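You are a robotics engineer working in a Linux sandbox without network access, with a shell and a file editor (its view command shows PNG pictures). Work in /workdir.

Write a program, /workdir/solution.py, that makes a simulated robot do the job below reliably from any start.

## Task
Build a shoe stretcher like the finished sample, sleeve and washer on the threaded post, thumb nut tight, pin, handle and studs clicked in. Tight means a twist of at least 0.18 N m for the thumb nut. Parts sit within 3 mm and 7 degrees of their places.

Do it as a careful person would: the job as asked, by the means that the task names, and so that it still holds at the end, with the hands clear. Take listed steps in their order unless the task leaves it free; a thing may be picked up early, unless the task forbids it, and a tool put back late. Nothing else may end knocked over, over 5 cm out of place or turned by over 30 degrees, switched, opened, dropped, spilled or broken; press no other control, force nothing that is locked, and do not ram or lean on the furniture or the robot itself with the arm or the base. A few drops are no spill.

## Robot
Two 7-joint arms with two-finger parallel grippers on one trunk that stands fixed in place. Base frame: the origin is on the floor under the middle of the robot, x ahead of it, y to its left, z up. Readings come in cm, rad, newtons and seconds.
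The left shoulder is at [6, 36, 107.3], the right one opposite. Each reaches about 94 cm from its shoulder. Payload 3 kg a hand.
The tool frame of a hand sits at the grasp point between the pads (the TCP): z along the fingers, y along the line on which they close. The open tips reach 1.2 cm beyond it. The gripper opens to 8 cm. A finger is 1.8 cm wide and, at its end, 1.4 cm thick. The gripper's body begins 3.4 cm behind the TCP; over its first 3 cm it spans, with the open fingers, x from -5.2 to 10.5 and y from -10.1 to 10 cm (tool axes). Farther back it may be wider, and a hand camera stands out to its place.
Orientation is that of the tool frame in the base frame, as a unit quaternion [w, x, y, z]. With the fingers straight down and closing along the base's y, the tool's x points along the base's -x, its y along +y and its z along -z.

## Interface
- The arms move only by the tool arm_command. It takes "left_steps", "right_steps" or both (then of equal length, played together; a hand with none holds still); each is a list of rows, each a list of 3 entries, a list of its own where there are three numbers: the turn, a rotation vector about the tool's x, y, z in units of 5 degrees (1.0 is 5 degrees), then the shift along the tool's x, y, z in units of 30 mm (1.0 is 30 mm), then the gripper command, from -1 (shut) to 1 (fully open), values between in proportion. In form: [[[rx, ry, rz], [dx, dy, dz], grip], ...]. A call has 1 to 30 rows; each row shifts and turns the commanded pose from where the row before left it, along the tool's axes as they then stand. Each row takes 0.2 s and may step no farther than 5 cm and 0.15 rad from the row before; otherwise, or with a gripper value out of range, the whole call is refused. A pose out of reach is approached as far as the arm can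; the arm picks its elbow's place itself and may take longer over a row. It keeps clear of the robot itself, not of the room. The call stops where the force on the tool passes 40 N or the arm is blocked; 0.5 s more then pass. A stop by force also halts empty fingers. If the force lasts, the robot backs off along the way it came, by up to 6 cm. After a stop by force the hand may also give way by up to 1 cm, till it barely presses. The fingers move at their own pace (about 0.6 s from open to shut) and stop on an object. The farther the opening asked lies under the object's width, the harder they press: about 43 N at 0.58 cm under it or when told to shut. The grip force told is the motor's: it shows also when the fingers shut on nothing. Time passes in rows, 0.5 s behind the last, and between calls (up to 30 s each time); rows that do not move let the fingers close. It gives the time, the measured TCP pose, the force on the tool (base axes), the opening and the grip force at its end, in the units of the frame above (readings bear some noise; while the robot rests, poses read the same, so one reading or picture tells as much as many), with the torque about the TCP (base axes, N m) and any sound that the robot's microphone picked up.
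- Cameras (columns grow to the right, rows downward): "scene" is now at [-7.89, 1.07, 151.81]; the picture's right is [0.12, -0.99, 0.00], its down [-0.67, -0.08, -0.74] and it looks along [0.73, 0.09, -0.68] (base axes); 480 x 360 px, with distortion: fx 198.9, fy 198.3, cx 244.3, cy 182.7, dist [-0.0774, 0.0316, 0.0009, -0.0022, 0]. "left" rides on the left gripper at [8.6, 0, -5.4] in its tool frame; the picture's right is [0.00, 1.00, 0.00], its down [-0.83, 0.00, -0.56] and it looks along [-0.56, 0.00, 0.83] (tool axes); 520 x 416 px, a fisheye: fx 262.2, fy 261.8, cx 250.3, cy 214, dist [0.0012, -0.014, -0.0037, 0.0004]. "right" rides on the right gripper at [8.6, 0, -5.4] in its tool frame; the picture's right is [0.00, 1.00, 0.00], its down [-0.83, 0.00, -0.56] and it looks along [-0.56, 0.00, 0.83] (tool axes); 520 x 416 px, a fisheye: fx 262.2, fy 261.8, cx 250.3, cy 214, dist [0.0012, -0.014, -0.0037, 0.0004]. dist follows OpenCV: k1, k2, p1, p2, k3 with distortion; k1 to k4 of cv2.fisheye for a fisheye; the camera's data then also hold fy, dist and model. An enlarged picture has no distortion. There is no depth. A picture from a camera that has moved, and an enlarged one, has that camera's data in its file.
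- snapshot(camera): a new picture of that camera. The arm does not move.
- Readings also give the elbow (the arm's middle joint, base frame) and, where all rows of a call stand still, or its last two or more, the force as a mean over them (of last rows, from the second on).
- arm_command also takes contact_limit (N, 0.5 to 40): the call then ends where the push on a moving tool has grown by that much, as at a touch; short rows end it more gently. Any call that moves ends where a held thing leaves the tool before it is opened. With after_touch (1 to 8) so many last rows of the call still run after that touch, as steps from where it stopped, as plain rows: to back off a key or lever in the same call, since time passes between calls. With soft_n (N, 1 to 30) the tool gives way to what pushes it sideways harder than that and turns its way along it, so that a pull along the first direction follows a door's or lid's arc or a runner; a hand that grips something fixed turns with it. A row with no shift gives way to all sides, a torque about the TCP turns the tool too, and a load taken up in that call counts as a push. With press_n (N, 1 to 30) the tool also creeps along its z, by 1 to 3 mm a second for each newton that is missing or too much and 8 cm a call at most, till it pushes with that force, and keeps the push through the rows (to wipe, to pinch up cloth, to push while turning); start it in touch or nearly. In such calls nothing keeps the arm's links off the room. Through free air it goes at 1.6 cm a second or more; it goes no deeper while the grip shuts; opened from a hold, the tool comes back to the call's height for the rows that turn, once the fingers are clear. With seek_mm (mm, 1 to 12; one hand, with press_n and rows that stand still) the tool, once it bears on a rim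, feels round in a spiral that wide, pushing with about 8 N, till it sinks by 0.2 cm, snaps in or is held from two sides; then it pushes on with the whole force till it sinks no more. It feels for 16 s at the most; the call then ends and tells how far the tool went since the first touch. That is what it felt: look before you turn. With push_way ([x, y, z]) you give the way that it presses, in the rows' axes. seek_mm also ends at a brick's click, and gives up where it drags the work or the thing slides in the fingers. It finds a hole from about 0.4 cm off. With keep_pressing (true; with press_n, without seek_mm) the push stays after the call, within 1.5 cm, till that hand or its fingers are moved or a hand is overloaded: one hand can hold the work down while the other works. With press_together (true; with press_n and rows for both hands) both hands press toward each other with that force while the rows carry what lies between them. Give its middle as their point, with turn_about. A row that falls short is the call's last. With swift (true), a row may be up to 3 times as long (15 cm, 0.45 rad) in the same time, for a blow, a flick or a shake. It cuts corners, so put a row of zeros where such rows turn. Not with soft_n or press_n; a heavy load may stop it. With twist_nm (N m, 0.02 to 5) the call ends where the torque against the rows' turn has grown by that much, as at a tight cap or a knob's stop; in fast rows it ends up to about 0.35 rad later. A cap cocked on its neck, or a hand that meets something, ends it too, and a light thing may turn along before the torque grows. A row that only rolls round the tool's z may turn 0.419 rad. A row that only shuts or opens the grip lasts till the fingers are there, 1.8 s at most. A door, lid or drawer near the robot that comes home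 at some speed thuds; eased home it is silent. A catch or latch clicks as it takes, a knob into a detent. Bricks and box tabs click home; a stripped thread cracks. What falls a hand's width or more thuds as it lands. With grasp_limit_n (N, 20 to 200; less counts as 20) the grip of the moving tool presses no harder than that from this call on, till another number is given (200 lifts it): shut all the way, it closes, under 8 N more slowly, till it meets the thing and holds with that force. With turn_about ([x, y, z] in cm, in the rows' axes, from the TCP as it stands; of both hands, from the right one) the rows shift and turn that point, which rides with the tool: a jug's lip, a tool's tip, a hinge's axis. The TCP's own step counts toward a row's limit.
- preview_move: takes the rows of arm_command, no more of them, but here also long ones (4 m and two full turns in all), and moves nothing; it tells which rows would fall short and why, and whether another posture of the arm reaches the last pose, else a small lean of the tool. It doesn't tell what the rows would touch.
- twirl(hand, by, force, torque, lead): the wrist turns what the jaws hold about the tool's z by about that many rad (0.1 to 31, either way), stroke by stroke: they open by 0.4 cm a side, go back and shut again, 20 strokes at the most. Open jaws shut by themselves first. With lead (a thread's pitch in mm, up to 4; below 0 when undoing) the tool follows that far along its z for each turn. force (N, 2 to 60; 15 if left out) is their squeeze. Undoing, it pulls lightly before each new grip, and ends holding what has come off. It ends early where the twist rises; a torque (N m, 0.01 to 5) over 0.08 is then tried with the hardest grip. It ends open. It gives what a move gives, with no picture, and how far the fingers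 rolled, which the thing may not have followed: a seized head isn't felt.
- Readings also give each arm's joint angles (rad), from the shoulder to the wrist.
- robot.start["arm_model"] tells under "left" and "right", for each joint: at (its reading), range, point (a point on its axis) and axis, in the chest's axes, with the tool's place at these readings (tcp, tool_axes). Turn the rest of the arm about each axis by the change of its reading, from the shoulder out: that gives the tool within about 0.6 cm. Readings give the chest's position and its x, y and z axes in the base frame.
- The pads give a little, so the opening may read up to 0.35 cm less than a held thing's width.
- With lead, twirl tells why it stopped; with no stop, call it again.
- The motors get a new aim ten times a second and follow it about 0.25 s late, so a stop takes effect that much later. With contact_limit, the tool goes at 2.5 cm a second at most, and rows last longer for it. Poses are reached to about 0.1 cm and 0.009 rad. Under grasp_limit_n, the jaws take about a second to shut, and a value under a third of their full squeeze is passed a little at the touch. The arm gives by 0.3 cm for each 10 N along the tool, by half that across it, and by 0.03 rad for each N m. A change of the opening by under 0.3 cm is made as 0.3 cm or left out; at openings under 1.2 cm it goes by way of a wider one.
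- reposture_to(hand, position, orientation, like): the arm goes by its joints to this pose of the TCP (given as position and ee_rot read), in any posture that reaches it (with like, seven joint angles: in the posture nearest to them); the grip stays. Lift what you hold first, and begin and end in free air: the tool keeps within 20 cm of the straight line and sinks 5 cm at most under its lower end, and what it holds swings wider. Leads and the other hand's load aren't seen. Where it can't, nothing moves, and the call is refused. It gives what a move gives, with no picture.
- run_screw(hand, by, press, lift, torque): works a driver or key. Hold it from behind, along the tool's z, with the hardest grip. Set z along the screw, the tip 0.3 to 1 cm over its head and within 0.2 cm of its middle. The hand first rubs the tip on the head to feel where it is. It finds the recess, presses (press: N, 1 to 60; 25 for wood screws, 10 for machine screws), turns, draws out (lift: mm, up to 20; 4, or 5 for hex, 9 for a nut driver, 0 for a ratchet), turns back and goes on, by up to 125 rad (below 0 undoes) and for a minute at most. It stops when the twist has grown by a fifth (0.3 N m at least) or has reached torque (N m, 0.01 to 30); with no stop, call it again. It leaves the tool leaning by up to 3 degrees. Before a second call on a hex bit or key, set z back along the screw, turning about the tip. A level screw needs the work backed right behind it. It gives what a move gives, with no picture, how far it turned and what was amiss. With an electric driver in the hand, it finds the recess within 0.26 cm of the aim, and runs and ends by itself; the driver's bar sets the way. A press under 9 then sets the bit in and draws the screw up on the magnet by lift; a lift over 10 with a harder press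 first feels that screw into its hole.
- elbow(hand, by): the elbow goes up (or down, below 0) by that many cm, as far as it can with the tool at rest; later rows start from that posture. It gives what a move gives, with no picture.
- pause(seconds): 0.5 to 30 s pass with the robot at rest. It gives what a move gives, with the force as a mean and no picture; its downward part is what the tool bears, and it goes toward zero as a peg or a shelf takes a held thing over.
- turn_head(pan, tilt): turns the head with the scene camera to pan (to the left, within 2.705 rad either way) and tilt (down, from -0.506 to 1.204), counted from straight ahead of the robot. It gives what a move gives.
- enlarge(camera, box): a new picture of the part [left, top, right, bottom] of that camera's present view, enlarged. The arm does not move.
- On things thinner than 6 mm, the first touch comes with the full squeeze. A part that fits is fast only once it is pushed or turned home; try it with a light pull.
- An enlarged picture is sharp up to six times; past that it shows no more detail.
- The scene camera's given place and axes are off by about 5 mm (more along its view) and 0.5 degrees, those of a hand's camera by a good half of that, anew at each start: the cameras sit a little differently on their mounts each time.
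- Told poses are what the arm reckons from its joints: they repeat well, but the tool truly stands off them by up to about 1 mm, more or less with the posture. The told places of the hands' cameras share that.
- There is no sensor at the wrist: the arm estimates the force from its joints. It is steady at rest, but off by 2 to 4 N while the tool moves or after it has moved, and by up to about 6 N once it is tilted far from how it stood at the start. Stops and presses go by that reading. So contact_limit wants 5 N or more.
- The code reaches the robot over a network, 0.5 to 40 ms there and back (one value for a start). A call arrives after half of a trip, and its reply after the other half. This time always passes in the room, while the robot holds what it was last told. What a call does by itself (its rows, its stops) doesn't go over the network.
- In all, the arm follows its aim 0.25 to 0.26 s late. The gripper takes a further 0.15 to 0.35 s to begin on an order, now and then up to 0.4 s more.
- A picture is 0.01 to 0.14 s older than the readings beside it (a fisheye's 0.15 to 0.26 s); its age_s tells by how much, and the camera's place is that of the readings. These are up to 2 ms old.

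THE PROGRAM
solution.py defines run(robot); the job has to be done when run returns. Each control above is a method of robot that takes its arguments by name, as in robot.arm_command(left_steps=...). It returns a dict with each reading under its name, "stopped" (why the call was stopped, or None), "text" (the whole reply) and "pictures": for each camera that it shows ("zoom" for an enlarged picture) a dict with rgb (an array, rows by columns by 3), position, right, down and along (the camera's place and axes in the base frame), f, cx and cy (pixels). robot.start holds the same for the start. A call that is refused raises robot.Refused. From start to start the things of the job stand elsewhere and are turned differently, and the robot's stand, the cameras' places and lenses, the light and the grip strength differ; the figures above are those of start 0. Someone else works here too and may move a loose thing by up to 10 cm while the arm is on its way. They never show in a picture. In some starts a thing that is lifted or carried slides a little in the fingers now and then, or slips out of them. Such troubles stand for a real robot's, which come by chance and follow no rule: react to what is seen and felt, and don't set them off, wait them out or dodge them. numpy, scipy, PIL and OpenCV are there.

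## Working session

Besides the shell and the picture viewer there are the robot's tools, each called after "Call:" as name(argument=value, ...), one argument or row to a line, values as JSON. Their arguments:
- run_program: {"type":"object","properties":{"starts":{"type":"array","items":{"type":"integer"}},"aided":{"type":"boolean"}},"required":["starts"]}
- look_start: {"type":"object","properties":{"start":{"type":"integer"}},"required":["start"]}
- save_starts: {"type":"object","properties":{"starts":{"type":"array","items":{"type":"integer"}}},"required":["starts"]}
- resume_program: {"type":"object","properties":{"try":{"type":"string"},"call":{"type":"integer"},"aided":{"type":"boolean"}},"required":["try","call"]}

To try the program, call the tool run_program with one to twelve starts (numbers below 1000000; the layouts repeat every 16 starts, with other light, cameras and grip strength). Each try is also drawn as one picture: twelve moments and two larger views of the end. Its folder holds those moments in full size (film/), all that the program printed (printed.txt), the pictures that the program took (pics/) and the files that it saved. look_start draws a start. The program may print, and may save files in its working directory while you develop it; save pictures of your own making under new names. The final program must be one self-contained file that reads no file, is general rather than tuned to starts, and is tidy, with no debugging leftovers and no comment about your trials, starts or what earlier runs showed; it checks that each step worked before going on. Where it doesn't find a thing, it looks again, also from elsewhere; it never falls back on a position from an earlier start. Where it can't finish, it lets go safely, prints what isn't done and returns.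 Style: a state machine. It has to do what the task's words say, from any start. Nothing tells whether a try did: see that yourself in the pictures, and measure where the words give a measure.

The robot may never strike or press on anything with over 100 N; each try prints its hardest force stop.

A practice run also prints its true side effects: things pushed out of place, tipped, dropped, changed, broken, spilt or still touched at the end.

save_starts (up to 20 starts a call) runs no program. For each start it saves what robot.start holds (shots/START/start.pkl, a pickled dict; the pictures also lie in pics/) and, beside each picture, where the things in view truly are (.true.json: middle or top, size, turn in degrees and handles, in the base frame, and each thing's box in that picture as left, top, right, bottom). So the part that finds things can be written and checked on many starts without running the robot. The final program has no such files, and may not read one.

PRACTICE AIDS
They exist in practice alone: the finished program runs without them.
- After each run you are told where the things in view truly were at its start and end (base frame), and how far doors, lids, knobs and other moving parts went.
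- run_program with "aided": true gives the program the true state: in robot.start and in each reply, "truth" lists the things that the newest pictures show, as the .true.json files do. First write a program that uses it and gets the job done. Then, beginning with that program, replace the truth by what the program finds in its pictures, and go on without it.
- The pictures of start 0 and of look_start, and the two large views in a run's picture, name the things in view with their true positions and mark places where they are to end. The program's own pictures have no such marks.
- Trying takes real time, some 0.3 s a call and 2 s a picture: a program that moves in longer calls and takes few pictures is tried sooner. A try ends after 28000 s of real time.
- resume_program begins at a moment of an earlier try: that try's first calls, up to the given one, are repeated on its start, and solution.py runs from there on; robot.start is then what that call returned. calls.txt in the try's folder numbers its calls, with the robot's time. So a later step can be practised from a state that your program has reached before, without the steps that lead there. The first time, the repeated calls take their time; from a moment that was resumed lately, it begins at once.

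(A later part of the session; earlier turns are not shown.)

```bash
cd /workdir && cat src/30_vision.py src/32_search.py
```

```text
# ---------------------------------------------------------------- pictures

WAYS = 10
RIGID_PLAY, LOOSE_PLAY = 0.007, 0.035   # how far edges stray in one body, and among parts put together


class Picture:
    """One picture with its lens and the pose of its camera."""

    OPPONENT = np.array([[0.33, 0.40, 0.27], [0.55, 0.25, -0.80], [0.5, -0.5, 0.0]], np.float32)

    def __init__(self, data):
        axes = Rotation.from_matrix(np.array([data["right"], data["down"], data["along"]]).T)
        self.camera = pose(data["position"], axes.as_matrix())
        self.tool, self.hand, self.load = None, [], []
        self.focal = np.array([data["f"], data.get("fy", data["f"])])
        self.centre = np.array([data["cx"], data["cy"]])
        self.fisheye = data["dist"] if data.get("model") == "fisheye" else None
        self.rgb = np.asarray(data["rgb"], np.float32)
        self.size = np.array(self.rgb.shape[1::-1])
        self.tones = cv2.GaussianBlur(self.rgb @ self.OPPONENT.T, (0, 0), 0.8)

    def project(self, points):
        q = (points - self.camera[:3, 3]) @ self.camera[:3, :3]
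        if self.fisheye is None:
            return q[..., :2] / np.maximum(q[..., 2:], 0.1) * self.focal + self.centre
        off = np.linalg.norm(q[..., :2], axis=-1, keepdims=True) + 1e-9
        angle = np.arctan2(off, q[..., 2:])
        bent = angle * np.polyval([*self.fisheye[::-1], 1], np.minimum(angle, 1.3) ** 2)
        return q[..., :2] / off * bent * self.focal + self.centre

    def holds(self, pixels, margin=3):
        return ((pixels > margin) & (pixels < self.size - 1 - margin)).all(-1)

    def scale(self, point):
        """Pixels to the centimetre at a point."""
        return self.focal[0] / np.linalg.norm(point - self.camera[:3, 3])

    def edge_distance(self):
        """For each way that an edge may run, every pixel's distance from such an edge."""
        gx, gy = (cv2.Sobel(self.tones, -1, dx, 1 - dx) / 8 for dx in (1, 0))
        xx, xy, yy = (gx * gx).sum(2), (gx * gy).sum(2), (gy * gy).sum(2)
        slope, angle = np.sqrt(xx + yy), 0.5 * np.arctan2(2 * xy, xx - yy)
        floor = 0.8 + 2.5 * np.percentile(slope[::3, ::3], 35)
        edges = cv2.Canny(np.int16(32 * slope * np.cos(angle)), np.int16(32 * slope * np.sin(angle)),
                          32 * floor, 52 * floor, L2gradient=True) > 0
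        maps = []
        for k in range(WAYS):
            chosen = edges.copy()
            chosen[edges] = np.abs(wrap(angle[edges] - k * np.pi / WAYS, np.pi)) < 0.36
            maps.append(cv2.distanceTransform(np.uint8(~chosen), cv2.DIST_L2, 3))
        return np.minimum(maps, 60).astype(np.float16)

    def edge_gaps(self, pixels, normals):
        ways = np.round(np.arctan2(normals[:, 1], normals[:, 0]) * WAYS / np.pi).astype(int) % WAYS
        index = np.clip(pixels + 0.5, 0, self.size - 1).astype(int)
        return self.edge_distance[ways, index[..., 1], index[..., 0]].astype(np.float32)


def sample(image, pixels):
    grid = np.asarray(pixels, np.float32).reshape(-1, *pixels.shape[-2:])
    values = cv2.remap(image, grid, None, cv2.INTER_LINEAR, borderMode=cv2.BORDER_REPLICATE)
    return values.reshape(pixels.shape[:-1] + image.shape[2:])


def hidden(points, eye, bodies, slack=0.02):
    """Which of the points the bodies, pairs of shape and pose, hide from the eye."""
    result = np.zeros(len(points), bool)
    for shape, T in bodies:
        back = inverse(T)
        local, lens = apply(back, points), apply(back, eye)
        rays = unit(local - lens)
        for corners, planes, _ in shape.solids:
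            middle = corners.mean(0)
            passing = np.linalg.norm(np.cross(rays, middle - lens), axis=1)
            near = np.flatnonzero(
                ~result & (passing < np.linalg.norm(corners - middle, axis=1).max()))
            here = local[near] @ planes[:, :3].T + planes[:, 3] + slack
            there = planes[:, :3] @ lens + planes[:, 3] + slack
            crossing = here / (here - there + 1e-12)
            enter = np.where(here > 0, np.where(there > 0, 2.0, crossing), 0.0).max(1)
            leave = np.where((here <= 0) & (there > 0), crossing, 1.0).min(1)
            result[near] = enter < leave
    return result


class Outline:
    """The edges of some bodies that a picture should show."""

    def __init__(self, picture, bodies, others=(), spacing=3.0):
        eye = picture.camera[:3, 3]
        columns = []
        for shape, T in bodies:
            to_eye = unit(apply(inverse(T), eye) - shape.points)
            a, b = ((side * to_eye).sum(1) for side in shape.sides)
            border = (a > 0) != (b > 0)
            shown = np.flatnonzero(border | (shape.sharp & (np.minimum(a, b) > 0.12)))
            seen_length = shape.lengths[shown] * np.linalg.norm(
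                np.cross(shape.tangents[shown], to_eye[shown]), axis=1)
            run = np.cumsum(seen_length) * picture.scale(apply(T, shape.middle)) / spacing
            shown = shown[np.diff(np.floor(run), prepend=0) > 0]
            outward = shape.sides[0][shown] + shape.sides[1][shown]
            columns.append((apply(T, shape.points[shown]), shape.tangents[shown] @ T[:3, :3].T,
                            outward @ T[:3, :3].T))
        columns = [np.concatenate(column) for column in zip(*columns)]
        free = ~hidden(columns[0], eye, bodies)
        self.whole = max(free.sum(), 1)
        free &= picture.holds(picture.project(columns[0]))
        free[free] = ~hidden(columns[0][free], eye, others)
        self.points, self.tangents, outward = (column[free] for column in columns)
        self.picture = picture
        self.pixels = picture.project(self.points)
        along = unit(picture.project(self.points + 0.01 * self.tangents) - self.pixels)
        normals = along[:, ::-1] * (1, -1)
        out = picture.project(self.points + 0.01 * outward) - self.pixels
        self.normals = normals * np.where((normals * out).sum(1) < 0, -1, 1)[:, None]

    def jacobian(self, pivot):
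        """How the pixels move with a shift of the bodies and a turn about the pivot."""
        shift = np.stack([self.picture.project(self.points + 1e-3 * e) - self.pixels
                          for e in np.eye(3)], 2) / 1e-3
        return np.concatenate([shift, np.cross((self.points - pivot)[:, None], shift)], 2)

    def scan(self, reach):
        """Finds the steps in tone that lie across each edge point."""
        offsets = np.arange(-reach - 2, reach + 3, dtype=float)
        lines = self.pixels[:, None] + offsets[:, None] * self.normals[:, None]
        along = (self.normals[:, ::-1] * (1, -1))[:, None]
        tones = sum(sample(self.picture.tones, lines + k * along) for k in (-1.5, 0, 1.5)) / 3
        slope = np.linalg.norm(tones[:, 2:] - tones[:, :-2], axis=2) / 2
        before, at, after = slope[:, :-2], slope[:, 1:-1], slope[:, 2:]
        floor = 0.6 + 2.0 * np.percentile(slope, 30)
        peak = (at > before) & (at >= after) & (at > floor)
        peak &= at > 0.4 * cv2.dilate(np.ascontiguousarray(at), np.ones((1, 9), np.uint8))
        self.steps = offsets[2:-2] + np.clip(
            0.5 * (before - after) / np.minimum(before - 2 * at + after, -1e-6), -0.5, 0.5)
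        self.strength = np.where(peak, at / (at + 2 * floor), 0.0)

    def match(self, moved, width):
        """For edge points moved along their normals: the way left to go, and its weight."""
        left = self.steps - moved[:, None]
        worth = self.strength * np.exp(-0.5 * (left / width) ** 2)
        rows, best = np.arange(len(left)), worth.argmax(1)
        return left[rows, best], worth[rows, best]


def freedom(shift, spin, axes=np.eye(4)):
    """How far a pose may be off: cm along and degrees about the three axes."""
    return block_diag(axes[:3, :3] * shift, axes[:3, :3] * np.radians(spin))


class Fit:
    """Fits the pose of a group of bodies to the edges in pictures.

    A sight is a picture, the bodies as they stand to the pose, and other bodies
    that may hide them. The pose holds for the last sight; the cameras of the others
    may stand off by the discord. support is the share of the expected edges that
    was found, seen the share of all edges that were in view."""

    def __init__(self, sights, guess, pivot, basis, discord=0.06):
        offset = freedom(discord, 0)[:, :3 * (len(sights) > 1 and discord > 0)]
        self.bases = [np.hstack([basis, offset * (sight is not sights[-1])]) for sight in sights]
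        self.sights, self.guess, self.pivot = sights, guess, pivot
        self.pose, self.support, self.seen = guess, 0.0, 0.0
        self.play = LOOSE_PLAY if any(len(bodies) > 1 for _, bodies, _ in sights) else RIGID_PLAY
        outlines, best = self._outlines(np.zeros(6 + offset.shape[1])), -np.inf
        self.fewest = 0.7 * sum(len(outline.points) for outline, _ in outlines)
        for state in self._search(outlines) if outlines else ():
            state, support, seen = self._refine(state)
            merit = support - 0.004 * state @ state
            if merit > best:
                best, self.support, self.seen = merit, support, seen
                self.pose = self._moved(self.bases[-1] @ state)
            if self.support > 0.93:
                break

    def _moved(self, change):
        return pose(change[:3]) @ about(self.pivot, change[3:]) @ self.guess

    def _outlines(self, state):
        """The outline in each sight, and how its pixels move with the state."""
        result = []
        for (picture, bodies, others), basis in zip(self.sights, self.bases):
            outline = Outline(picture, placed(self._moved(basis @ state), bodies), others)
            if len(outline.points) > 8:
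                result.append((outline, outline.jacobian(self.pivot + basis[:3] @ state) @ basis))
        return result

    @staticmethod
    def _search(outlines):
        """The few best poses from a random search that narrows round by round."""
        every = max(1, sum(len(o.points) for o, _ in outlines) // 140)
        rows = np.concatenate([(J * o.normals[..., None]).sum(1) for o, J in outlines])
        stiffness, modes = np.linalg.eigh(rows.T @ rows / len(rows))
        stiffness = np.sqrt(np.abs(stiffness))
        random = np.random.default_rng(0)
        states = random.normal(size=(3000, len(modes))) * random.uniform(0, 1.8, (3000, 1))
        for width in np.geomspace(max(0.3 * np.linalg.norm(stiffness), 2.5), 1.8, 6):
            score = np.concatenate([np.exp(-0.5 * (o.picture.edge_gaps(
                o.pixels[::every] + np.tensordot(states, J[::every], (1, 2)),
                o.normals[::every]) / width) ** 2) for o, J in outlines], 1).mean(1)
            states = states[np.argsort(0.004 * (states ** 2).sum(1) - score)[:400]]
            leaders = distinct(states, states @ modes * stiffness, 1.3 * width, 12)
            steps = random.normal(size=(len(leaders), 90, len(modes)))
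            steps[:, 0] = 0
            steps *= np.minimum(0.45 * width / (stiffness + 1e-9), 0.5)
            states = (leaders[:, None] + steps @ modes.T).reshape(-1, len(modes))
        return leaders[:3]

    def _refine(self, state):
        for widths in ((3.0, 2.2, 1.6), (2.0, 1.4, 1.2), (1.2, 1.2, 1.2)):
            outlines, begin = self._outlines(state), state
            if not outlines:
                return state, 0.0, 0.0
            for outline, _ in outlines:
                outline.scan(10)
            for width in widths:
                normal, pull, found = np.eye(len(state)), -state, []
                for outline, J in outlines:
                    rows = (J * outline.normals[..., None]).sum(1)
                    slack = np.hypot(1, self.play * outline.picture.scale(outline.points[0]))
                    left, weight = outline.match(rows @ (state - begin), width * slack)
                    normal += rows.T @ (rows * weight[:, None]) / slack ** 2
                    pull = pull + rows.T @ (weight * left) / slack ** 2
                    found.append((weight > 0.1) & (np.abs(left) < 1.3 * slack))
                state = state + np.linalg.solve(normal, pull)
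        return state, *self._judge([outline for outline, _ in outlines], np.concatenate(found))

    def _judge(self, outlines, found):
        """Support and share seen. Edges of every direction have to be found, or else
        a long thing would pass when it is shifted along itself."""
        runs = (np.vstack([outline.tangents for outline in outlines]) @ circle(1, 0, sides=12).T) ** 4
        weakest = ((found @ runs + 1) / (runs.sum(0) + 1)).min()
        return (min(found.sum() / max(len(found), self.fewest), weakest + 0.12),
                len(found) / sum(outline.whole for outline in outlines))


def best_fit(sights, guess, pivot, usual, wide):
    """The fit within the usual freedom, unless the wide one gives a clearly better fit."""
    fit = Fit(sights, guess, pivot, usual)
    if fit.support < 0.88:
        other = Fit(sights, guess, pivot, wide)
        if other.support > fit.support + 0.1:
            note("    wide fit %.2f > %.2f" % (other.support, fit.support))  #DEV
            return other
    return fit


def distinct(items, places, distance, count):
    """The first few items whose places lie a distance apart."""
    free, chosen = np.ones(len(items), bool), []
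    while free.any() and len(chosen) < count:
        chosen.append(free.argmax())
        free &= np.linalg.norm(places - places[chosen[-1]], axis=1) > distance
    return items[chosen]


# ---------------------------------------------------------------- search by colour

CELL, LAYER, LAYERS = 0.25, 0.5, 12


def colour_maps(picture):
    """For each material, how well every pixel of a whole picture suits it."""
    rgb = cv2.GaussianBlur(picture.rgb, (0, 0), 0.7)
    width, height = picture.size
    palm = np.median(rgb[-10:, width // 3:-width // 3], axis=(0, 1))
    r, g, b = np.moveaxis(rgb * palm.mean() / palm + 4, 2, 0)
    table = np.percentile(g[20:height // 2, width // 5:-width // 5], 40)

    def over(value, low, high):
        return np.clip((value - low) / (high - low), 0, 1)

    hue = (g - b) / np.maximum(r - b, 1)
    warm = over(1 - b / r, 0.12, 0.24) * over(hue, 0.33, 0.45) * over(r / table, 0.8, 1.2)
    warm = np.maximum(warm, 0.9 * over(np.minimum(r, g) / np.percentile(r, 99.95), 0.82, 0.9))
    red = over(1 - g / r, 0.35, 0.48) * over(hue, 0.33, 0.2)
    blue = over(1 - r / b, 0.2, 0.32)
    grey = over(np.abs(r - b) / np.maximum(r, b), 0.26, 0.14)
    return np.stack([warm, warm, red, blue, grey * over(g / table, 1.35, 1.9),
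                     grey * over(g / table, 2.4, 1.7)], 2).astype(np.float32)


@functools.lru_cache(maxsize=None)
def top_view(kind, rest):
    """Points on the upper side of a resting thing with their materials and weights,
    and points round it with the material that should not show there."""
    corners = apply(kind.rests[rest], kind.shape.corners)
    low, high = corners.min(0), corners.max(0)
    grid = np.stack(np.meshgrid(np.arange(low[0] - 0.9, high[0] + 1, 0.2),
                                np.arange(low[1] - 0.9, high[1] + 1, 0.2),
                                np.arange(high[2], low[2] - 0.1, -0.1), indexing="ij"), 3)
    solid = kind.shape.probe(apply(inverse(kind.rests[rest]), grid.reshape(-1, 3)), 0.04)
    solid = solid.reshape(grid.shape[:3])
    first = (*np.indices(solid.shape[:2]), (solid >= 0).argmax(2))
    filled = solid[first] >= 0
    points, materials = grid[first][filled], solid[first][filled]
    away = cv2.distanceTransform(np.uint8(~filled), cv2.DIST_L2, 3)
    random = np.random.default_rng(0)
    ring = random.permutation(grid[first][(away > 2.2) & (away < 3.3)])[:40]
    distances = np.linalg.norm(ring[:, None, :2] - points[:, :2], axis=2)
    ring[:, 2] = (points[:, 2] * (distances < 2)).max(1)
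    rarity = np.bincount(materials)[materials] ** -0.5
    chosen = random.choice(len(points), 70, p=rarity / rarity.sum())
    return points[chosen], materials[chosen], ring, materials[distances.argmin(1)]


def paint(picture, bodies):
    """For each material, the pixels of the picture that the bodies cover with it."""
    masks = np.zeros((BLACK + 1, *picture.rgb.shape[:2]), np.uint8)
    for shape, T in bodies:
        for k, (corners, _, material) in enumerate(shape.solids):
            pixels = picture.project(apply(T, np.vstack([corners, shape.points[shape.owners == k]])))
            outline = cv2.convexHull(pixels.round().astype(np.int32))
            cv2.fillConvexPoly(masks[material], outline, 1)
            cv2.polylines(masks[material], [outline], True, 1, 2)
    masks[[WOOD, BRASS]] = masks[WOOD] | masks[BRASS]
    return masks > 0


class Overview:
    """The colours of whole pictures, laid out over the table in layers of height."""

    def __init__(self, pictures):
        eyes = np.array([picture.camera[:2, 3] for picture in pictures])
        self.origin = eyes.min(0) - (22, 40)
        xs, ys = (np.arange(a, b, CELL) for a, b in zip(self.origin, eyes.max(0) + (46, 40)))
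        heights = TABLE + LAYER * np.arange(LAYERS)
        grid = np.stack(np.meshgrid(heights, xs, ys, indexing="ij"), 3)[..., [1, 2, 0]]
        self.layers = np.zeros(grid.shape[:3] + (BLACK + 1,), np.float32)
        self.views = []
        for picture in pictures:
            pixels = picture.project(grid).astype(np.float32)
            lens = np.zeros(picture.rgb.shape[:2], np.float32)
            cv2.circle(lens, picture.centre.astype(int).tolist(), int(picture.focal[0]), 1, -1)
            weight = (30 / np.linalg.norm(grid - picture.camera[:3, 3], axis=3)) ** 8
            lens[paint(picture, picture.hand + picture.load).any(0)] = 0
            weight *= sample(lens, pixels) * picture.holds(pixels, 0)
            self.views.append((picture, colour_maps(picture), pixels, weight))

    def lay_out(self, materials, known):
        """Fills the layers for some materials. Known bodies never count against a
        material, as they may hide it, nor for their own."""
        self.layers[:] = 0
        total = 1e-9 + sum(view[3] for view in self.views)
        for picture, colours, pixels, weight in self.views:
            covered = paint(picture, known)
            for material in materials:
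                image = colours[..., material].copy()
                image[covered[material] | (covered.any(0) & (image < 0.4))] = 0.4
                self.layers[..., material] += sample(image, pixels) * weight / total

    def look_up(self, cells, points, materials):
        """The layers' values at points that are counted from each of the cells."""
        steps = np.round(points / (CELL, CELL, LAYER)).astype(int)
        strides = np.array(self.layers.strides) // self.layers.itemsize
        offsets = steps[:, :2] @ strides[1:3] + np.clip(steps[:, 2], 0, LAYERS - 1) * strides[0]
        return self.layers.take((cells @ strides[1:3])[:, None] + offsets + materials, mode="clip")

    def rate(self, kind, rest, cells, move):
        """How well the colours suit a thing that is moved so from each of the cells."""
        points, materials, ring, ring_materials = top_view(kind, rest)
        ring = apply(move, ring)
        around = np.minimum(self.look_up(cells, ring, ring_materials),
                            self.look_up(cells, ring * (1, 1, 0), ring_materials))
        return self.look_up(cells, apply(move, points), materials).mean(1) - 0.7 * around.mean(1)

    def placements(self, kind, rest, lift, bench):
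        """Ratings and poses for a thing that rests in one way, so high above the table."""
        points, materials, _, _ = top_view(kind, rest)
        main = np.bincount(materials[materials != BLACK]).argmax()
        own = points[materials == main]
        anchor = own[np.linalg.norm(own - own.mean(0), axis=1).argmin()] + Z * lift
        stride = 1 if kind.shape.radius < 3 else 2
        layer = self.layers[min(round(anchor[2] / LAYER), LAYERS - 1), ::stride, ::stride, main]
        cells = np.argwhere(layer > 0.41) * stride
        places = np.column_stack([self.origin + cells * CELL, np.full(len(cells), TABLE)])
        free = bench.vacant(places + Z * (anchor[2] - 0.05))
        if lift:
            free &= touches(places + Z * lift, bench.bodies(), kind.shape.radius / 2)
        cells, places = cells[free], places[free]
        period = 2 * np.pi / (kind.turns if abs(kind.rests[rest][2, 2]) > 0.99 else 1)
        for yaw in np.arange(0, period, min(0.6 / kind.shape.radius, 0.27)):
            move = flat(0, 0, lift, yaw) @ pose(-anchor * (1, 1, 0))
            rating = self.rate(kind, rest, cells, move)
            for k in np.argsort(-rating)[:60]:
                if rating[k] > 0.33:
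                    yield rating[k], pose(places[k]) @ move @ kind.rests[rest]

    def candidates(self, kind, bench, lifts):
        """The likeliest poses of a thing among those on the bench, each with its rating."""
        self.lay_out({material for _, _, material in kind.shape.solids}, bench.bodies("backdrop"))
        reach, result = 0.5 * min(kind.shape.radius, 4), []
        for rest in range(len(kind.rests)):
            found = [entry for lift in lifts for entry in self.placements(kind, rest, lift, bench)]
            found.sort(key=lambda entry: -entry[0])
            marks = np.array([np.hstack([apply(T, kind.shape.middle), reach * T[:3, 2],
                                         reach * (kind.turns < 3) * T[:3, 0]]) for _, T in found])
            result += [found[k] for k in distinct(np.arange(len(found)), marks, 1.1, 2 + 6 // len(kind.rests))]
        return sorted(result, key=lambda entry: -entry[0])
```

```bash
cd /workdir && cat src/35_chain.py src/38_clearance.py src/40_arm.py src/50_bench.py
```

```text
# ---------------------------------------------------------------- kinematics


class Chain:
    """The joints of one arm. Every method takes many postures or poses at once."""

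    EASY = np.array([0.0, 0.2, 0.0, 2.0, 0.0, 1.2, -0.8])
    STIFFNESS = np.array([0.5, 0.2, 1.0, 0.2, 0.4, 0.6, 0.05])

    def __init__(self, model, chest):
        self.rest = np.array(model["at"])
        self.low, self.high = np.array(model["range"]).T
        self.low[[3, 5]] = 0.5, 0.1  # the elbow and the wrist lose their way when stretched
        self.points = apply(chest, model["point"])
        self.axes = unit(np.array(model["axis"]) @ chest[:3, :3].T)
        self.tool = chest @ pose(model["tcp"], np.transpose(model["tool_axes"]))
        self.shoulder = self.points[0]

    def forward(self, postures):
        """The tool's poses, and the points and axes of the joints."""
        T, points, axes = np.tile(np.eye(4), (len(postures), 1, 1)), [], []
        for point, axis, angles in zip(self.points, self.axes, (postures - self.rest).T):
            points.append(T[:, :3, :3] @ point + T[:, :3, 3])
            axes.append(T[:, :3, :3] @ axis)
            K = np.zeros((4, 4))
            K[:3, :3], K[:3, 3] = np.cross(np.eye(3), axis), np.cross(point, axis)
            angles = angles[:, None, None]
            T = T @ (np.eye(4) + np.sin(angles) * K + (1 - np.cos(angles)) * (K @ K))
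        return T @ self.tool, np.stack(points, 1), np.stack(axes, 1)

    def seeds(self, targets):
        """Elbow-up postures that point the arm at the targets, with the hand rolled to suit."""
        wrists = targets[:, :3, 3] - 21 * targets[:, :3, 2] - self.shoulder
        bearing = np.arctan2(wrists[:, 1], wrists[:, 0])
        heading = np.arctan2(-targets[:, 1, 0] - targets[:, 0, 1], targets[:, 1, 1] - targets[:, 0, 0])
        postures = np.tile(self.EASY, (len(targets), 1))
        postures[:, 0] = bearing * self.axes[0, 2]
        postures[:, 6] = 0
        roll = self.forward(postures[:1])[2][0, 6, 2]
        middle = (self.low[6] + self.high[6]) / 2
        postures[:, 6] = middle + wrap((heading - bearing) * np.sign(roll) - middle)
        return postures

    def solve(self, targets, postures=None):
        """Postures for the targets, and the angle that each leaves to the nearest
        joint limit; it is below zero where the target is out of reach."""
        targets = np.asarray(targets)
        postures = self.seeds(targets) if postures is None else np.array(postures)
        for pull in np.repeat((0.5, 0.0), (12, 4)):
            tools, points, axes = self.forward(postures)
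            spin = Rotation.from_matrix(targets[:, :3, :3] @ tools[:, :3, :3].transpose(0, 2, 1))
            miss = np.hstack([(targets - tools)[:, :3, 3] / 30, spin.as_rotvec()])
            Jt = np.concatenate([np.cross(axes, tools[:, None, :3, 3] - points) / 30, axes], 2)
            J = Jt.transpose(0, 2, 1)
            inside = np.clip(postures, self.low + 0.4, self.high - 0.4)
            wish = pull * (self.STIFFNESS * (self.EASY - postures) + 3 * (inside - postures))
            change = wish + (Jt @ np.linalg.solve(J @ Jt + 1e-3 * np.eye(6),
                                                  miss[..., None] - J @ wish[..., None]))[..., 0]
            change *= 0.5 / np.maximum(np.abs(change).max(1, keepdims=True), 0.5)
            postures = np.clip(postures + change, self.low, self.high)
        ease = np.minimum(postures - self.low, self.high - postures).min(1)
        return postures, np.where(np.linalg.norm(miss, axis=1) < 0.01, ease, -1.0)



# ---------------------------------------------------------------- clearance


def skin(xs, ys, zs, spacing=1.1):
    """Points all over the faces of a box."""
    points = box(*(np.linspace(*span, int(np.ceil(np.ptp(span) / spacing)) + 1)
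                   for span in (xs, ys, zs)))
    return points[~in_box(points, points.min(0), points.max(0))]


# In the tool's axes: the gripper's body, its plug, the camera, the wrist.
HAND_POINTS = np.vstack([
    skin((-2.1, 2.1), (-10, 10), (-10, -3.7)), skin((-5.2, -3), (-1.6, 1.6), (-10, -4.5)),
    skin((3.2, 9.8), (-2.5, 2.5), (-10, -5.15)), skin((10.7, 11.6), (-2.5, 2.5), (-10, -7.5)),
    lathe([(6.9, -11.6), (6.9, -13.8)] + [(4.7, z) for z in range(-27, -14, 3)], sides=32)])


def finger_points(openings, room=0.0, stroke=0.0):
    """Points on both fingers for each of the openings, with some room round them
    and with what the pads sweep as the opening narrows by the stroke."""
    pad = skin((-0.88 - room, 0.88 + room), (-stroke / 2, 1.45 + room), (-0.55, 1.18), 0.45)
    shank = skin((-1.05 - room, 1.05 + room), (0.8, 1.55 + room), (-3.4, -0.55), 0.55)
    shank[:, 1] += np.interp(shank[:, 2], (-2, -0.55), (1.25, 0))
    finger = np.vstack([pad, shank]) + np.multiply.outer(openings, Y / 2)[:, None]
    return np.hstack([finger, finger * (1, -1, 1)])


def touches(points, bodies, margin):
    """Which of the points lie within the margin of one of the bodies."""
    result = np.zeros(len(points), bool)
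    for shape, T in bodies:
        result |= shape.probe(apply(inverse(T), points), margin) >= 0
    return result


def clashes(clouds, bodies, margin):
    """Which of the clouds of points come within the margin of the table or of a body."""
    low, high = clouds.min(1) - margin, clouds.max(1) + margin
    result = low[:, 2] < TABLE
    for shape, T in bodies:
        corners = apply(T, shape.corners)
        near = np.flatnonzero(~result & (low < corners.max(0)).all(1) & (high > corners.min(0)).all(1))
        rows, columns = np.nonzero(clouds[near, :, 2] < corners[:, 2].max() + margin)
        result[near[rows[touches(clouds[near[rows], columns], [(shape, T)], margin)]]] = True
    return result


def fingers_clash(tools, openings, bodies, margin=0.0, **extent):
    """Where the fingers have no room; their tips may just rest on something."""
    return clashes(spread(tools, finger_points(openings, **extent)) + Z * 0.08, bodies, margin)


# ---------------------------------------------------------------- arms

CAMERA_MOUNT = pose((8.62, 0, -5.4), [[0, -0.82652, -0.5629], [1, 0, 0], [0, -0.5629, 0.82652]])
WIDEST = 8.0
TOUCH = 8.0
CLEAR = TABLE + 6.8

FINGER = Shape([(box((-0.97, 0.97), (-0.1, 1.5), (-0.6, 1.25)), BLACK),
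                (np.vstack([box((-1, 1), (0.75, 1.6), (-0.45,)),
                            box((-1.2, 1.2), (1.1, 2.8), (-3.4, -2.0))]), BLACK)])
PALM = Shape([(box((-2.1, 2.1), (-10, 10), (-9, -3.3)), BLACK)])
FINGER_EDGES = np.array([
    [(0.869, 1.428, 1.071), (0.866, 1.443, -0.45)], [(0.868, 0.946, 1.031), (0.886, 0.941, -0.542)],
    [(0.886, 0.941, -0.542), (0.891, 0.1, -0.511)], [(0.871, 1.523, -0.469), (0.941, 1.95, -1.209)],
    [(0.89, 0.803, -0.555), (-0.902, 0.8, -0.558)], [(-0.902, 0.8, -0.558), (-1.008, 1.535, -1.842)],
    [(-0.902, 0.8, -0.558), (-0.81, 0.04, -0.533)], [(0.723, 0.908, 1.138), (0.662, 0.061, 1.167)]])


class Setback(Exception):
    """A step did not go as expected."""


@dataclass
class Hold:
    """A thing in the fingers: its bodies, its pose in the tool's axes, the fingers' gap."""

    group: list
    pose: np.ndarray
    gap: float


class Arm:
    """One arm with its gripper and camera. It keeps the robot's latest readings."""

    def __init__(self, robot, side, readings):
        self.robot, self.side, self.readings = robot, side, readings
        self.chain = Chain(readings["arm_model"][side],
                           pose(readings["chest position"], np.transpose(readings["chest axes"])))
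        self.parking = pose((36, 60 if side == "left" else -60, 104)) @ DOWN
        self.mount, self.calibrated = CAMERA_MOUNT, False
        self.opening, self.hold, self.heard, self.still = WIDEST, None, "", True

    @property
    def pose(self):
        w, x, y, z = self.readings[self.side + "_ee_rot"]
        return pose(self.readings[self.side + "_position"],
                    Rotation.from_quat([x, y, z, w]).as_matrix())

    @property
    def gap(self):
        return self.readings[self.side + "_finger_gap"]

    @property
    def joints(self):
        return np.array(self.readings[self.side + "_joint angles"])

    @property
    def force(self):
        return np.array(self.readings[self.side + "_wrist_force"])

    @property
    def torque(self):
        return np.array(self.readings[self.side + "_wrist_torque"])

    def call(self, control, **arguments):
        """Runs a control; tells why it stopped short, or None."""
        try:
            reply = getattr(self.robot, control)(**arguments)
        except self.robot.Refused as refusal:
            raise Setback(f"the robot refused a move: {refusal}") from refusal
        self.readings.update(reply)
        self.still = control == "pause"
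        self.heard += "".join(line for line in reply["text"].splitlines() if line.startswith("heard"))
        if self.hold and self.gap < 0.5 * self.hold.gap:
            self.hold = None
            raise Setback("the part left the fingers")
        return reply["stopped"]

    def rows(self, targets, step, spin):
        """Rows that lead through the target poses in straight lines."""
        rows, here = [], self.pose
        grip = float(np.clip(2 * self.opening / WIDEST - 1, -1, 1))
        for target in targets:
            distance, angle = apart(here, target)
            count = int(np.ceil(max(distance / step, angle / spin, 0.5)))
            for left in range(count, 0, -1):
                there = blend(here, target, 1 / left)
                change = inverse(here) @ there
                rows.append([(np.degrees(rotvec(change)) / 5).tolist(),
                             (change[:3, 3] / 3).tolist(), grip])
                here = there
        return rows

    def move(self, *targets, step=2.0, spin=0.14, **options):
        """Goes through the poses; tells why it stopped short, or None."""
        rows = self.rows(targets, step, spin)
        for first in range(0, len(rows), 30):
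            steps = {self.side + "_steps": rows[first:first + 30]}
            if stopped := self.call("arm_command", **steps, **options):
                return stopped
        return None

    def feel(self, target, step=0.15, limit=TOUCH):
        """Goes gently toward a pose; tells whether a touch ended the way."""
        return bool(self.move(target, step=step, contact_limit=limit))

    def settle(self, target, tolerance=0.04):
        """Corrects the pose till it is reached closely."""
        for _ in range(4):
            distance, angle = apart(self.pose, target)
            if (distance < tolerance and angle < 0.01) or self.feel(target, 0.4):
                return

    def bear_down(self, force, *targets, **options):
        """Presses straight down while it goes through the poses."""
        return self.move(*targets, press_n=force, push_way=(-self.pose[2, :3]).tolist(), **options)

    def let_up(self):
        """Takes a press back, by as much as the arm has given."""
        self.move(raised(self.pose, 0.03 * max(self.force[2], 0.0)), step=0.3)

    def grip(self, opening):
        """Sets the fingers; a stop by force halts them, so they are then told again."""
        self.opening = min(opening, WIDEST)
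        if self.move(self.pose):
            self.move(self.pose)

    def tip_points(self):
        """Points on the fingers and on what they hold, in the tool's axes."""
        load = placed(self.hold.pose, self.hold.group) if self.hold else []
        return np.vstack([*finger_points([max(self.gap, self.opening)])]
                         + [apply(T, shape.points[::4]) for shape, T in load])

    def lifted(self, T, level):
        """The pose, raised till all of the hand and its load is above a level."""
        lowest = apply(T, np.vstack([self.tip_points(), HAND_POINTS]))[:, 2].min()
        return raised(T, max(level - lowest, 0.0))

    def route(self, goal, posture, bodies):
        """A low, free path to above the goal, with the hand turning as the joints allow."""
        start = self.pose
        count = max(apart(start, goal)[0] / 1.5, np.abs(posture - self.joints).max() / 0.07, 2)
        shares = np.linspace(0, 1, 2 * int(count / 2) + 1)[:, None]
        line = self.chain.forward(self.joints + shares * (posture - self.joints))[0]
        line[:, :3, 3] = start[:3, 3] + shares * (goal - start)[:3, 3]
        line[[0, -1]] = start, goal
        tips = self.tip_points()
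        lowest = spread(line, np.vstack([tips, HAND_POINTS]))[..., 2].min(1)
        for bow, level in itertools.product((0, 6, 12, 20), (1.5, 3.5, 5.0, 6.8, 9.0, 13.0)):
            path = line.copy()
            path[:, 0, 3] -= bow * np.sin(np.pi * shares[:, 0])
            path[:, 2, 3] += np.maximum(TABLE + level - lowest, 0)
            if not (clashes(spread(path[1:-1], tips), bodies, 0.9).any()
                    or clashes(spread(path[1:-1], HAND_POINTS), bodies, 0.9).any()):
                return path[::2]
        raise Setback("there is no free way for the hand")

    def travel(self, goal, bodies):
        """Rises, crosses over the bodies and comes down to a pose in free air."""
        (posture,), (ease,) = self.chain.solve([goal])
        if ease < 0:
            raise Setback("the place is out of reach")
        path = self.route(goal, posture, bodies)
        if apart(self.pose, path[0])[0] > 0.3:
            self.move(path[0])
        stopped = self.move(*path[1:], step=4.5, spin=0.149)
        if not stopped and apart(self.pose, path[-1])[1] > 0.1:
            self.move(self.lifted(self.pose, CLEAR + 8))
            high = self.lifted(goal, CLEAR + 8)
            x, y, z, w = Rotation.from_matrix(high[:3, :3]).as_quat().tolist()
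            self.call("reposture_to", hand=self.side, position=high[:3, 3].tolist(),
                      orientation=[w, x, y, z], like=posture.tolist())
        for _ in range(2):
            if not stopped and apart(self.pose, goal)[0] > 0.25:
                low = self.lifted(goal, CLEAR - 0.5)[2, 3] > goal[2, 3]
                stopped = self.feel(goal, 0.5, 2 * TOUCH) if low else self.move(goal)
        if stopped or apart(self.pose, goal)[0] > 0.6:
            raise Setback(f"the {self.side} hand did not get where it should")

    def hand_bodies(self, T):
        """What of the hand may be in its camera's way."""
        return [(PALM, T)] + [(FINGER, T @ turn(Z * a) @ pose(Y * self.gap / 2)) for a in (0, np.pi)]

    def aim(self, picture, T):
        """Tells a picture where the tool is, and with it the camera, the hand and its load."""
        picture.tool, picture.camera, picture.hand = T, T @ self.mount, self.hand_bodies(T)
        picture.load = placed(T @ self.hold.pose, self.hold.group) if self.hold else []
        return picture

    def picture(self, control, **arguments):
        """Takes a picture; it is older than the readings, so the arm has to be at rest."""
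        if not self.still:
            self.call("pause", seconds=0.5)
        pictures = getattr(self.robot, control)(camera=self.side, **arguments)["pictures"]
        picture = Picture(pictures["zoom" if control == "enlarge" else self.side])
        return self.aim(picture, pose(self.pose[:3, 3], (picture.camera @ inverse(CAMERA_MOUNT))[:3, :3]))

    def snapshot(self):
        return self.picture("snapshot")

    def lens(self):
        return self.snapshot()

    def zoom(self, points, margin=12):
        """An enlarged picture that holds the points."""
        size = self.lens.size - 1
        pixels = np.clip(self.aim(self.lens, self.pose).project(points), (50, 0), size - (70, 0))
        side = np.clip(np.ptp(pixels, axis=0).max() + 2 * margin, 80, 300)
        corner = np.clip((pixels.min(0) + pixels.max(0) - side) / 2, 0, size - side)
        return self.picture("enlarge", box=[int(v) for v in (*corner, *(corner + side))])

    def calibrate(self):
        """Finds how the camera sits on its mount from its view of the fingers."""
        sights = []
        for opening, groups in ((1.6, ([-1, 1],)), (WIDEST, ([-1], [1]))):
            self.grip(opening)
            for sides in groups:
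                lines = np.vstack([(FINGER_EDGES + Y * self.gap / 2) * (1, s, 1) for s in sides])
                picture = self.zoom(apply(self.pose, lines.reshape(-1, 3)), margin=22)
                picture.camera = CAMERA_MOUNT
                fingers = Shape([], [(line, unit(X - Z), BLACK) for line in lines])
                sights.append((picture, [(fingers, SAME)], []))
        fit = Fit(sights, SAME, CAMERA_MOUNT[:3, 3], freedom(0.25, 0.2), discord=0.0)
        if fit.support > 0.65:
            self.mount, self.calibrated = inverse(fit.pose) @ CAMERA_MOUNT, True
        note("calibrate", self.side, round(fit.support, 2), self.mount[:3, 3])  #DEV


# ---------------------------------------------------------------- the bench


class Bench:
    """Where things are, as last seen."""

    def __init__(self):
        self.lying = {}      # poses in the base frame
        self.fitted = {}     # poses in the frame's axes
        self.extent = None   # the corners of an area that is known to be table

    def place_of(self, name):
        if name in self.fitted:
            return self.lying["frame"] @ self.fitted[name]
        return self.lying[name]

    def group(self, name):
        """A thing with all that goes along with it, in its own axes."""
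        along = self.fitted.items() if name == "frame" else ()
        return [(KINDS[name].shape, SAME)] + [(KINDS[part].shape, T) for part, T in along]

    def look_of(self, name):
        """The kind that a thing now looks like."""
        if name == "frame":
            return stage(next((part for part in PARTS if part not in self.fitted), None))
        if name == "peg block":
            return stocked_block(*(part for part in ("washer", "pin", "right stud", "left stud")
                                   if part not in self.fitted))
        return KINDS[name]

    def bodies(self, *but):
        """Shapes and poses of everything but the named things."""
        names = [name for name in self.lying if name not in but]
        if "frame" in names:
            names += [name for name in self.fitted if name not in but]
        bodies = [(KINDS[name].shape, self.place_of(name)) for name in names]
        if "sample" in names and "backdrop" not in but:
            bodies.append((BACKDROP, self.lying["sample"]))
        return bodies

    def vacant(self, points):
        """Which points lie in front of the sample's line and in no known thing."""
        free = ~touches(points, self.bodies(), 0.1)
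        if "sample" in self.lying:
            free &= apply(inverse(self.lying["sample"]), points)[:, 0] < -0.8
        return free

    def fit(self, name, T):
        self.lying.pop(name, None)
        self.fitted[name] = T

    def unfit(self, name, T):
        self.fitted.pop(name, None)
        self.lying[name] = T

    def measure_extent(self):
        """The table reaches at least as far as the things on it, in the sample's axes."""
        bodies = placed(inverse(self.lying["sample"]), self.bodies("backdrop"))
        corners = np.vstack([apply(T, shape.corners)[:, :2] for shape, T in bodies])
        self.extent = corners.min(0), np.array([0.0, corners[:, 1].max()])

    def record(self, name, seen, expected):
        """Notes a pose; a thing that rests just as expected keeps that height and tilt."""
        level = pose((*seen[:2, 3], expected[2, 3]),
                     (turn(Z * yaw_of(seen @ inverse(expected))) @ expected)[:3, :3])
        rise, tilt = apart(level, seen)
        self.lying[name] = level if rise < 0.4 and tilt < 0.04 else seen


def shown(picture, points, others):
    """The share of the points that a picture shows."""
    inside = picture.holds(picture.project(points))
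    return (inside & ~hidden(points, picture.camera[:3, 3], picture.hand + picture.load + others)).mean()


class Search:
    """Looks for things on the table from where the hands' cameras are now."""

    ORDER = ("sample", "peg block", "frame", "right toe", "left toe", "heel", "bridge",
             "rest block", "right stud", "left stud", "handle", "nut", "sleeve", "pin", "washer")

    def __init__(self, bench, arms):
        self.bench, self.arms = bench, arms
        self.wholes = [arm.snapshot() for arm in arms]
        self.zooms = []

    def overview(self):
        return Overview(self.wholes)

    def pictures_of(self, points):
        """Enlarged pictures of the points from the cameras that see them well."""
        worth = [shown(whole, points, self.bench.bodies()) * whole.scale(points.mean(0))
                 for whole in self.wholes]
        for arm, whole, value in zip(self.arms, self.wholes, worth):
            if value > max(0.85 * max(worth), 0.5):
                inside = points[whole.holds(whole.project(points))]
                size = max(np.ptp(points, axis=0).max(), 4)
                taken = [zoom for owner, zoom in self.zooms
                         if owner is arm and zoom.holds(zoom.project(inside)).mean() > 0.97
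                         and zoom.scale(points[0]) * size > 90]
                if not taken:
                    taken = [arm.zoom(inside)]
                    self.zooms.append((arm, taken[0]))
                yield taken[0]

    def examine(self, name, guess, perched):
        """Fits a thing near a guess; gives its pose and how surely it is there."""
        kind, look, others = KINDS[name], self.bench.look_of(name).shape, self.bench.bodies()
        sights = [(picture, [(look, SAME)], picture.hand + picture.load + others)
                  for picture in self.pictures_of(apply(guess, look.points[::7]))]
        leeways = [kind.resting_leeway(guess, 0.4, 0.05)]
        if perched:
            leeways = [kind.leeway(guess, 0.45, (12, 12, 8)), kind.leeway(guess, 0.25, (7, 7, 3))]
        for leeway in leeways:
            fit = Fit(sights, guess, apply(guess, kind.shape.middle), leeway)
            guess = fit.pose
        upper = apply(fit.pose, kind.shape.points[kind.shape.points[:, 2] >= 0])
        possible = touches(upper, others, -0.3).mean() < 0.05 and upper[:, 2].min() > TABLE - 0.6
        return fit.pose, possible * fit.support * min(1.0, 0.5 + 1.5 * fit.seen)

    def guesses(self, name, last, perched):
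        """Where a thing may be: where it last was, where it is kept, where its colours show."""
        if last is not None:
            yield 1.0, last
        for holder, T in HOMES.get(name, ()):
            if holder in self.bench.lying:
                home = self.bench.lying[holder] @ T
                top = apply(home, [Z * (KINDS[name].shape.high[2] - 0.2)])
                if home[2, 3] > TABLE - 0.5 and not touches(top, self.bench.bodies(holder), 0).any():
                    yield 1.0, home
        lifts = (0, 0.8, 2.0, 3.0) if perched else (0,)
        yield from self.overview.candidates(self.bench.look_of(name), self.bench, lifts)

    def find(self, name, bar, last=None, perched=False):
        """Puts a thing on the bench if it is seen more surely than the bar. A perched
        thing may lie on others or lean on them."""
        best, allowance = None, 0.08 * (KINDS[name].shape.radius > 10)
        for rating, guess in self.guesses(name, last, perched):
            if 0.75 + 0.25 * rating > bar:
                seen, merit = self.examine(name, guess, perched)
                certainty = 0.75 * merit + 0.25 * rating + allowance
                if certainty > bar:
                    best, bar = (seen, guess), certainty
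                    if rating == 1.0 and bar > 0.8:
                        break
        if best is not None:
            note("  found", name, "%.2f" % bar, best[0][:3, 3], round(np.degrees(yaw_of(best[0]))), "up", best[0][2, :3], perched)  #DEV
            self.bench.record(name, *best)
        return best is not None

    def renew(self, needed):
        """Looks for everything anew, the plainest first; names the needed things that are missing."""
        bench = self.bench
        last, bench.lying = bench.lying, {}
        names = [name for name in self.ORDER if name not in bench.fitted]
        for bar, perched in ((0.76, False), (0.74, True), (0.68, False)):
            for name in names:
                if name not in bench.lying and (not perched or name in PARTS and name in needed):
                    self.find(name, bar, last.get(name), perched)
        missing = [name for name in names if name not in bench.lying]
        bench.lying.update({name: last[name] for name in missing if name in last})
        return [name for name in missing if name in needed]
```

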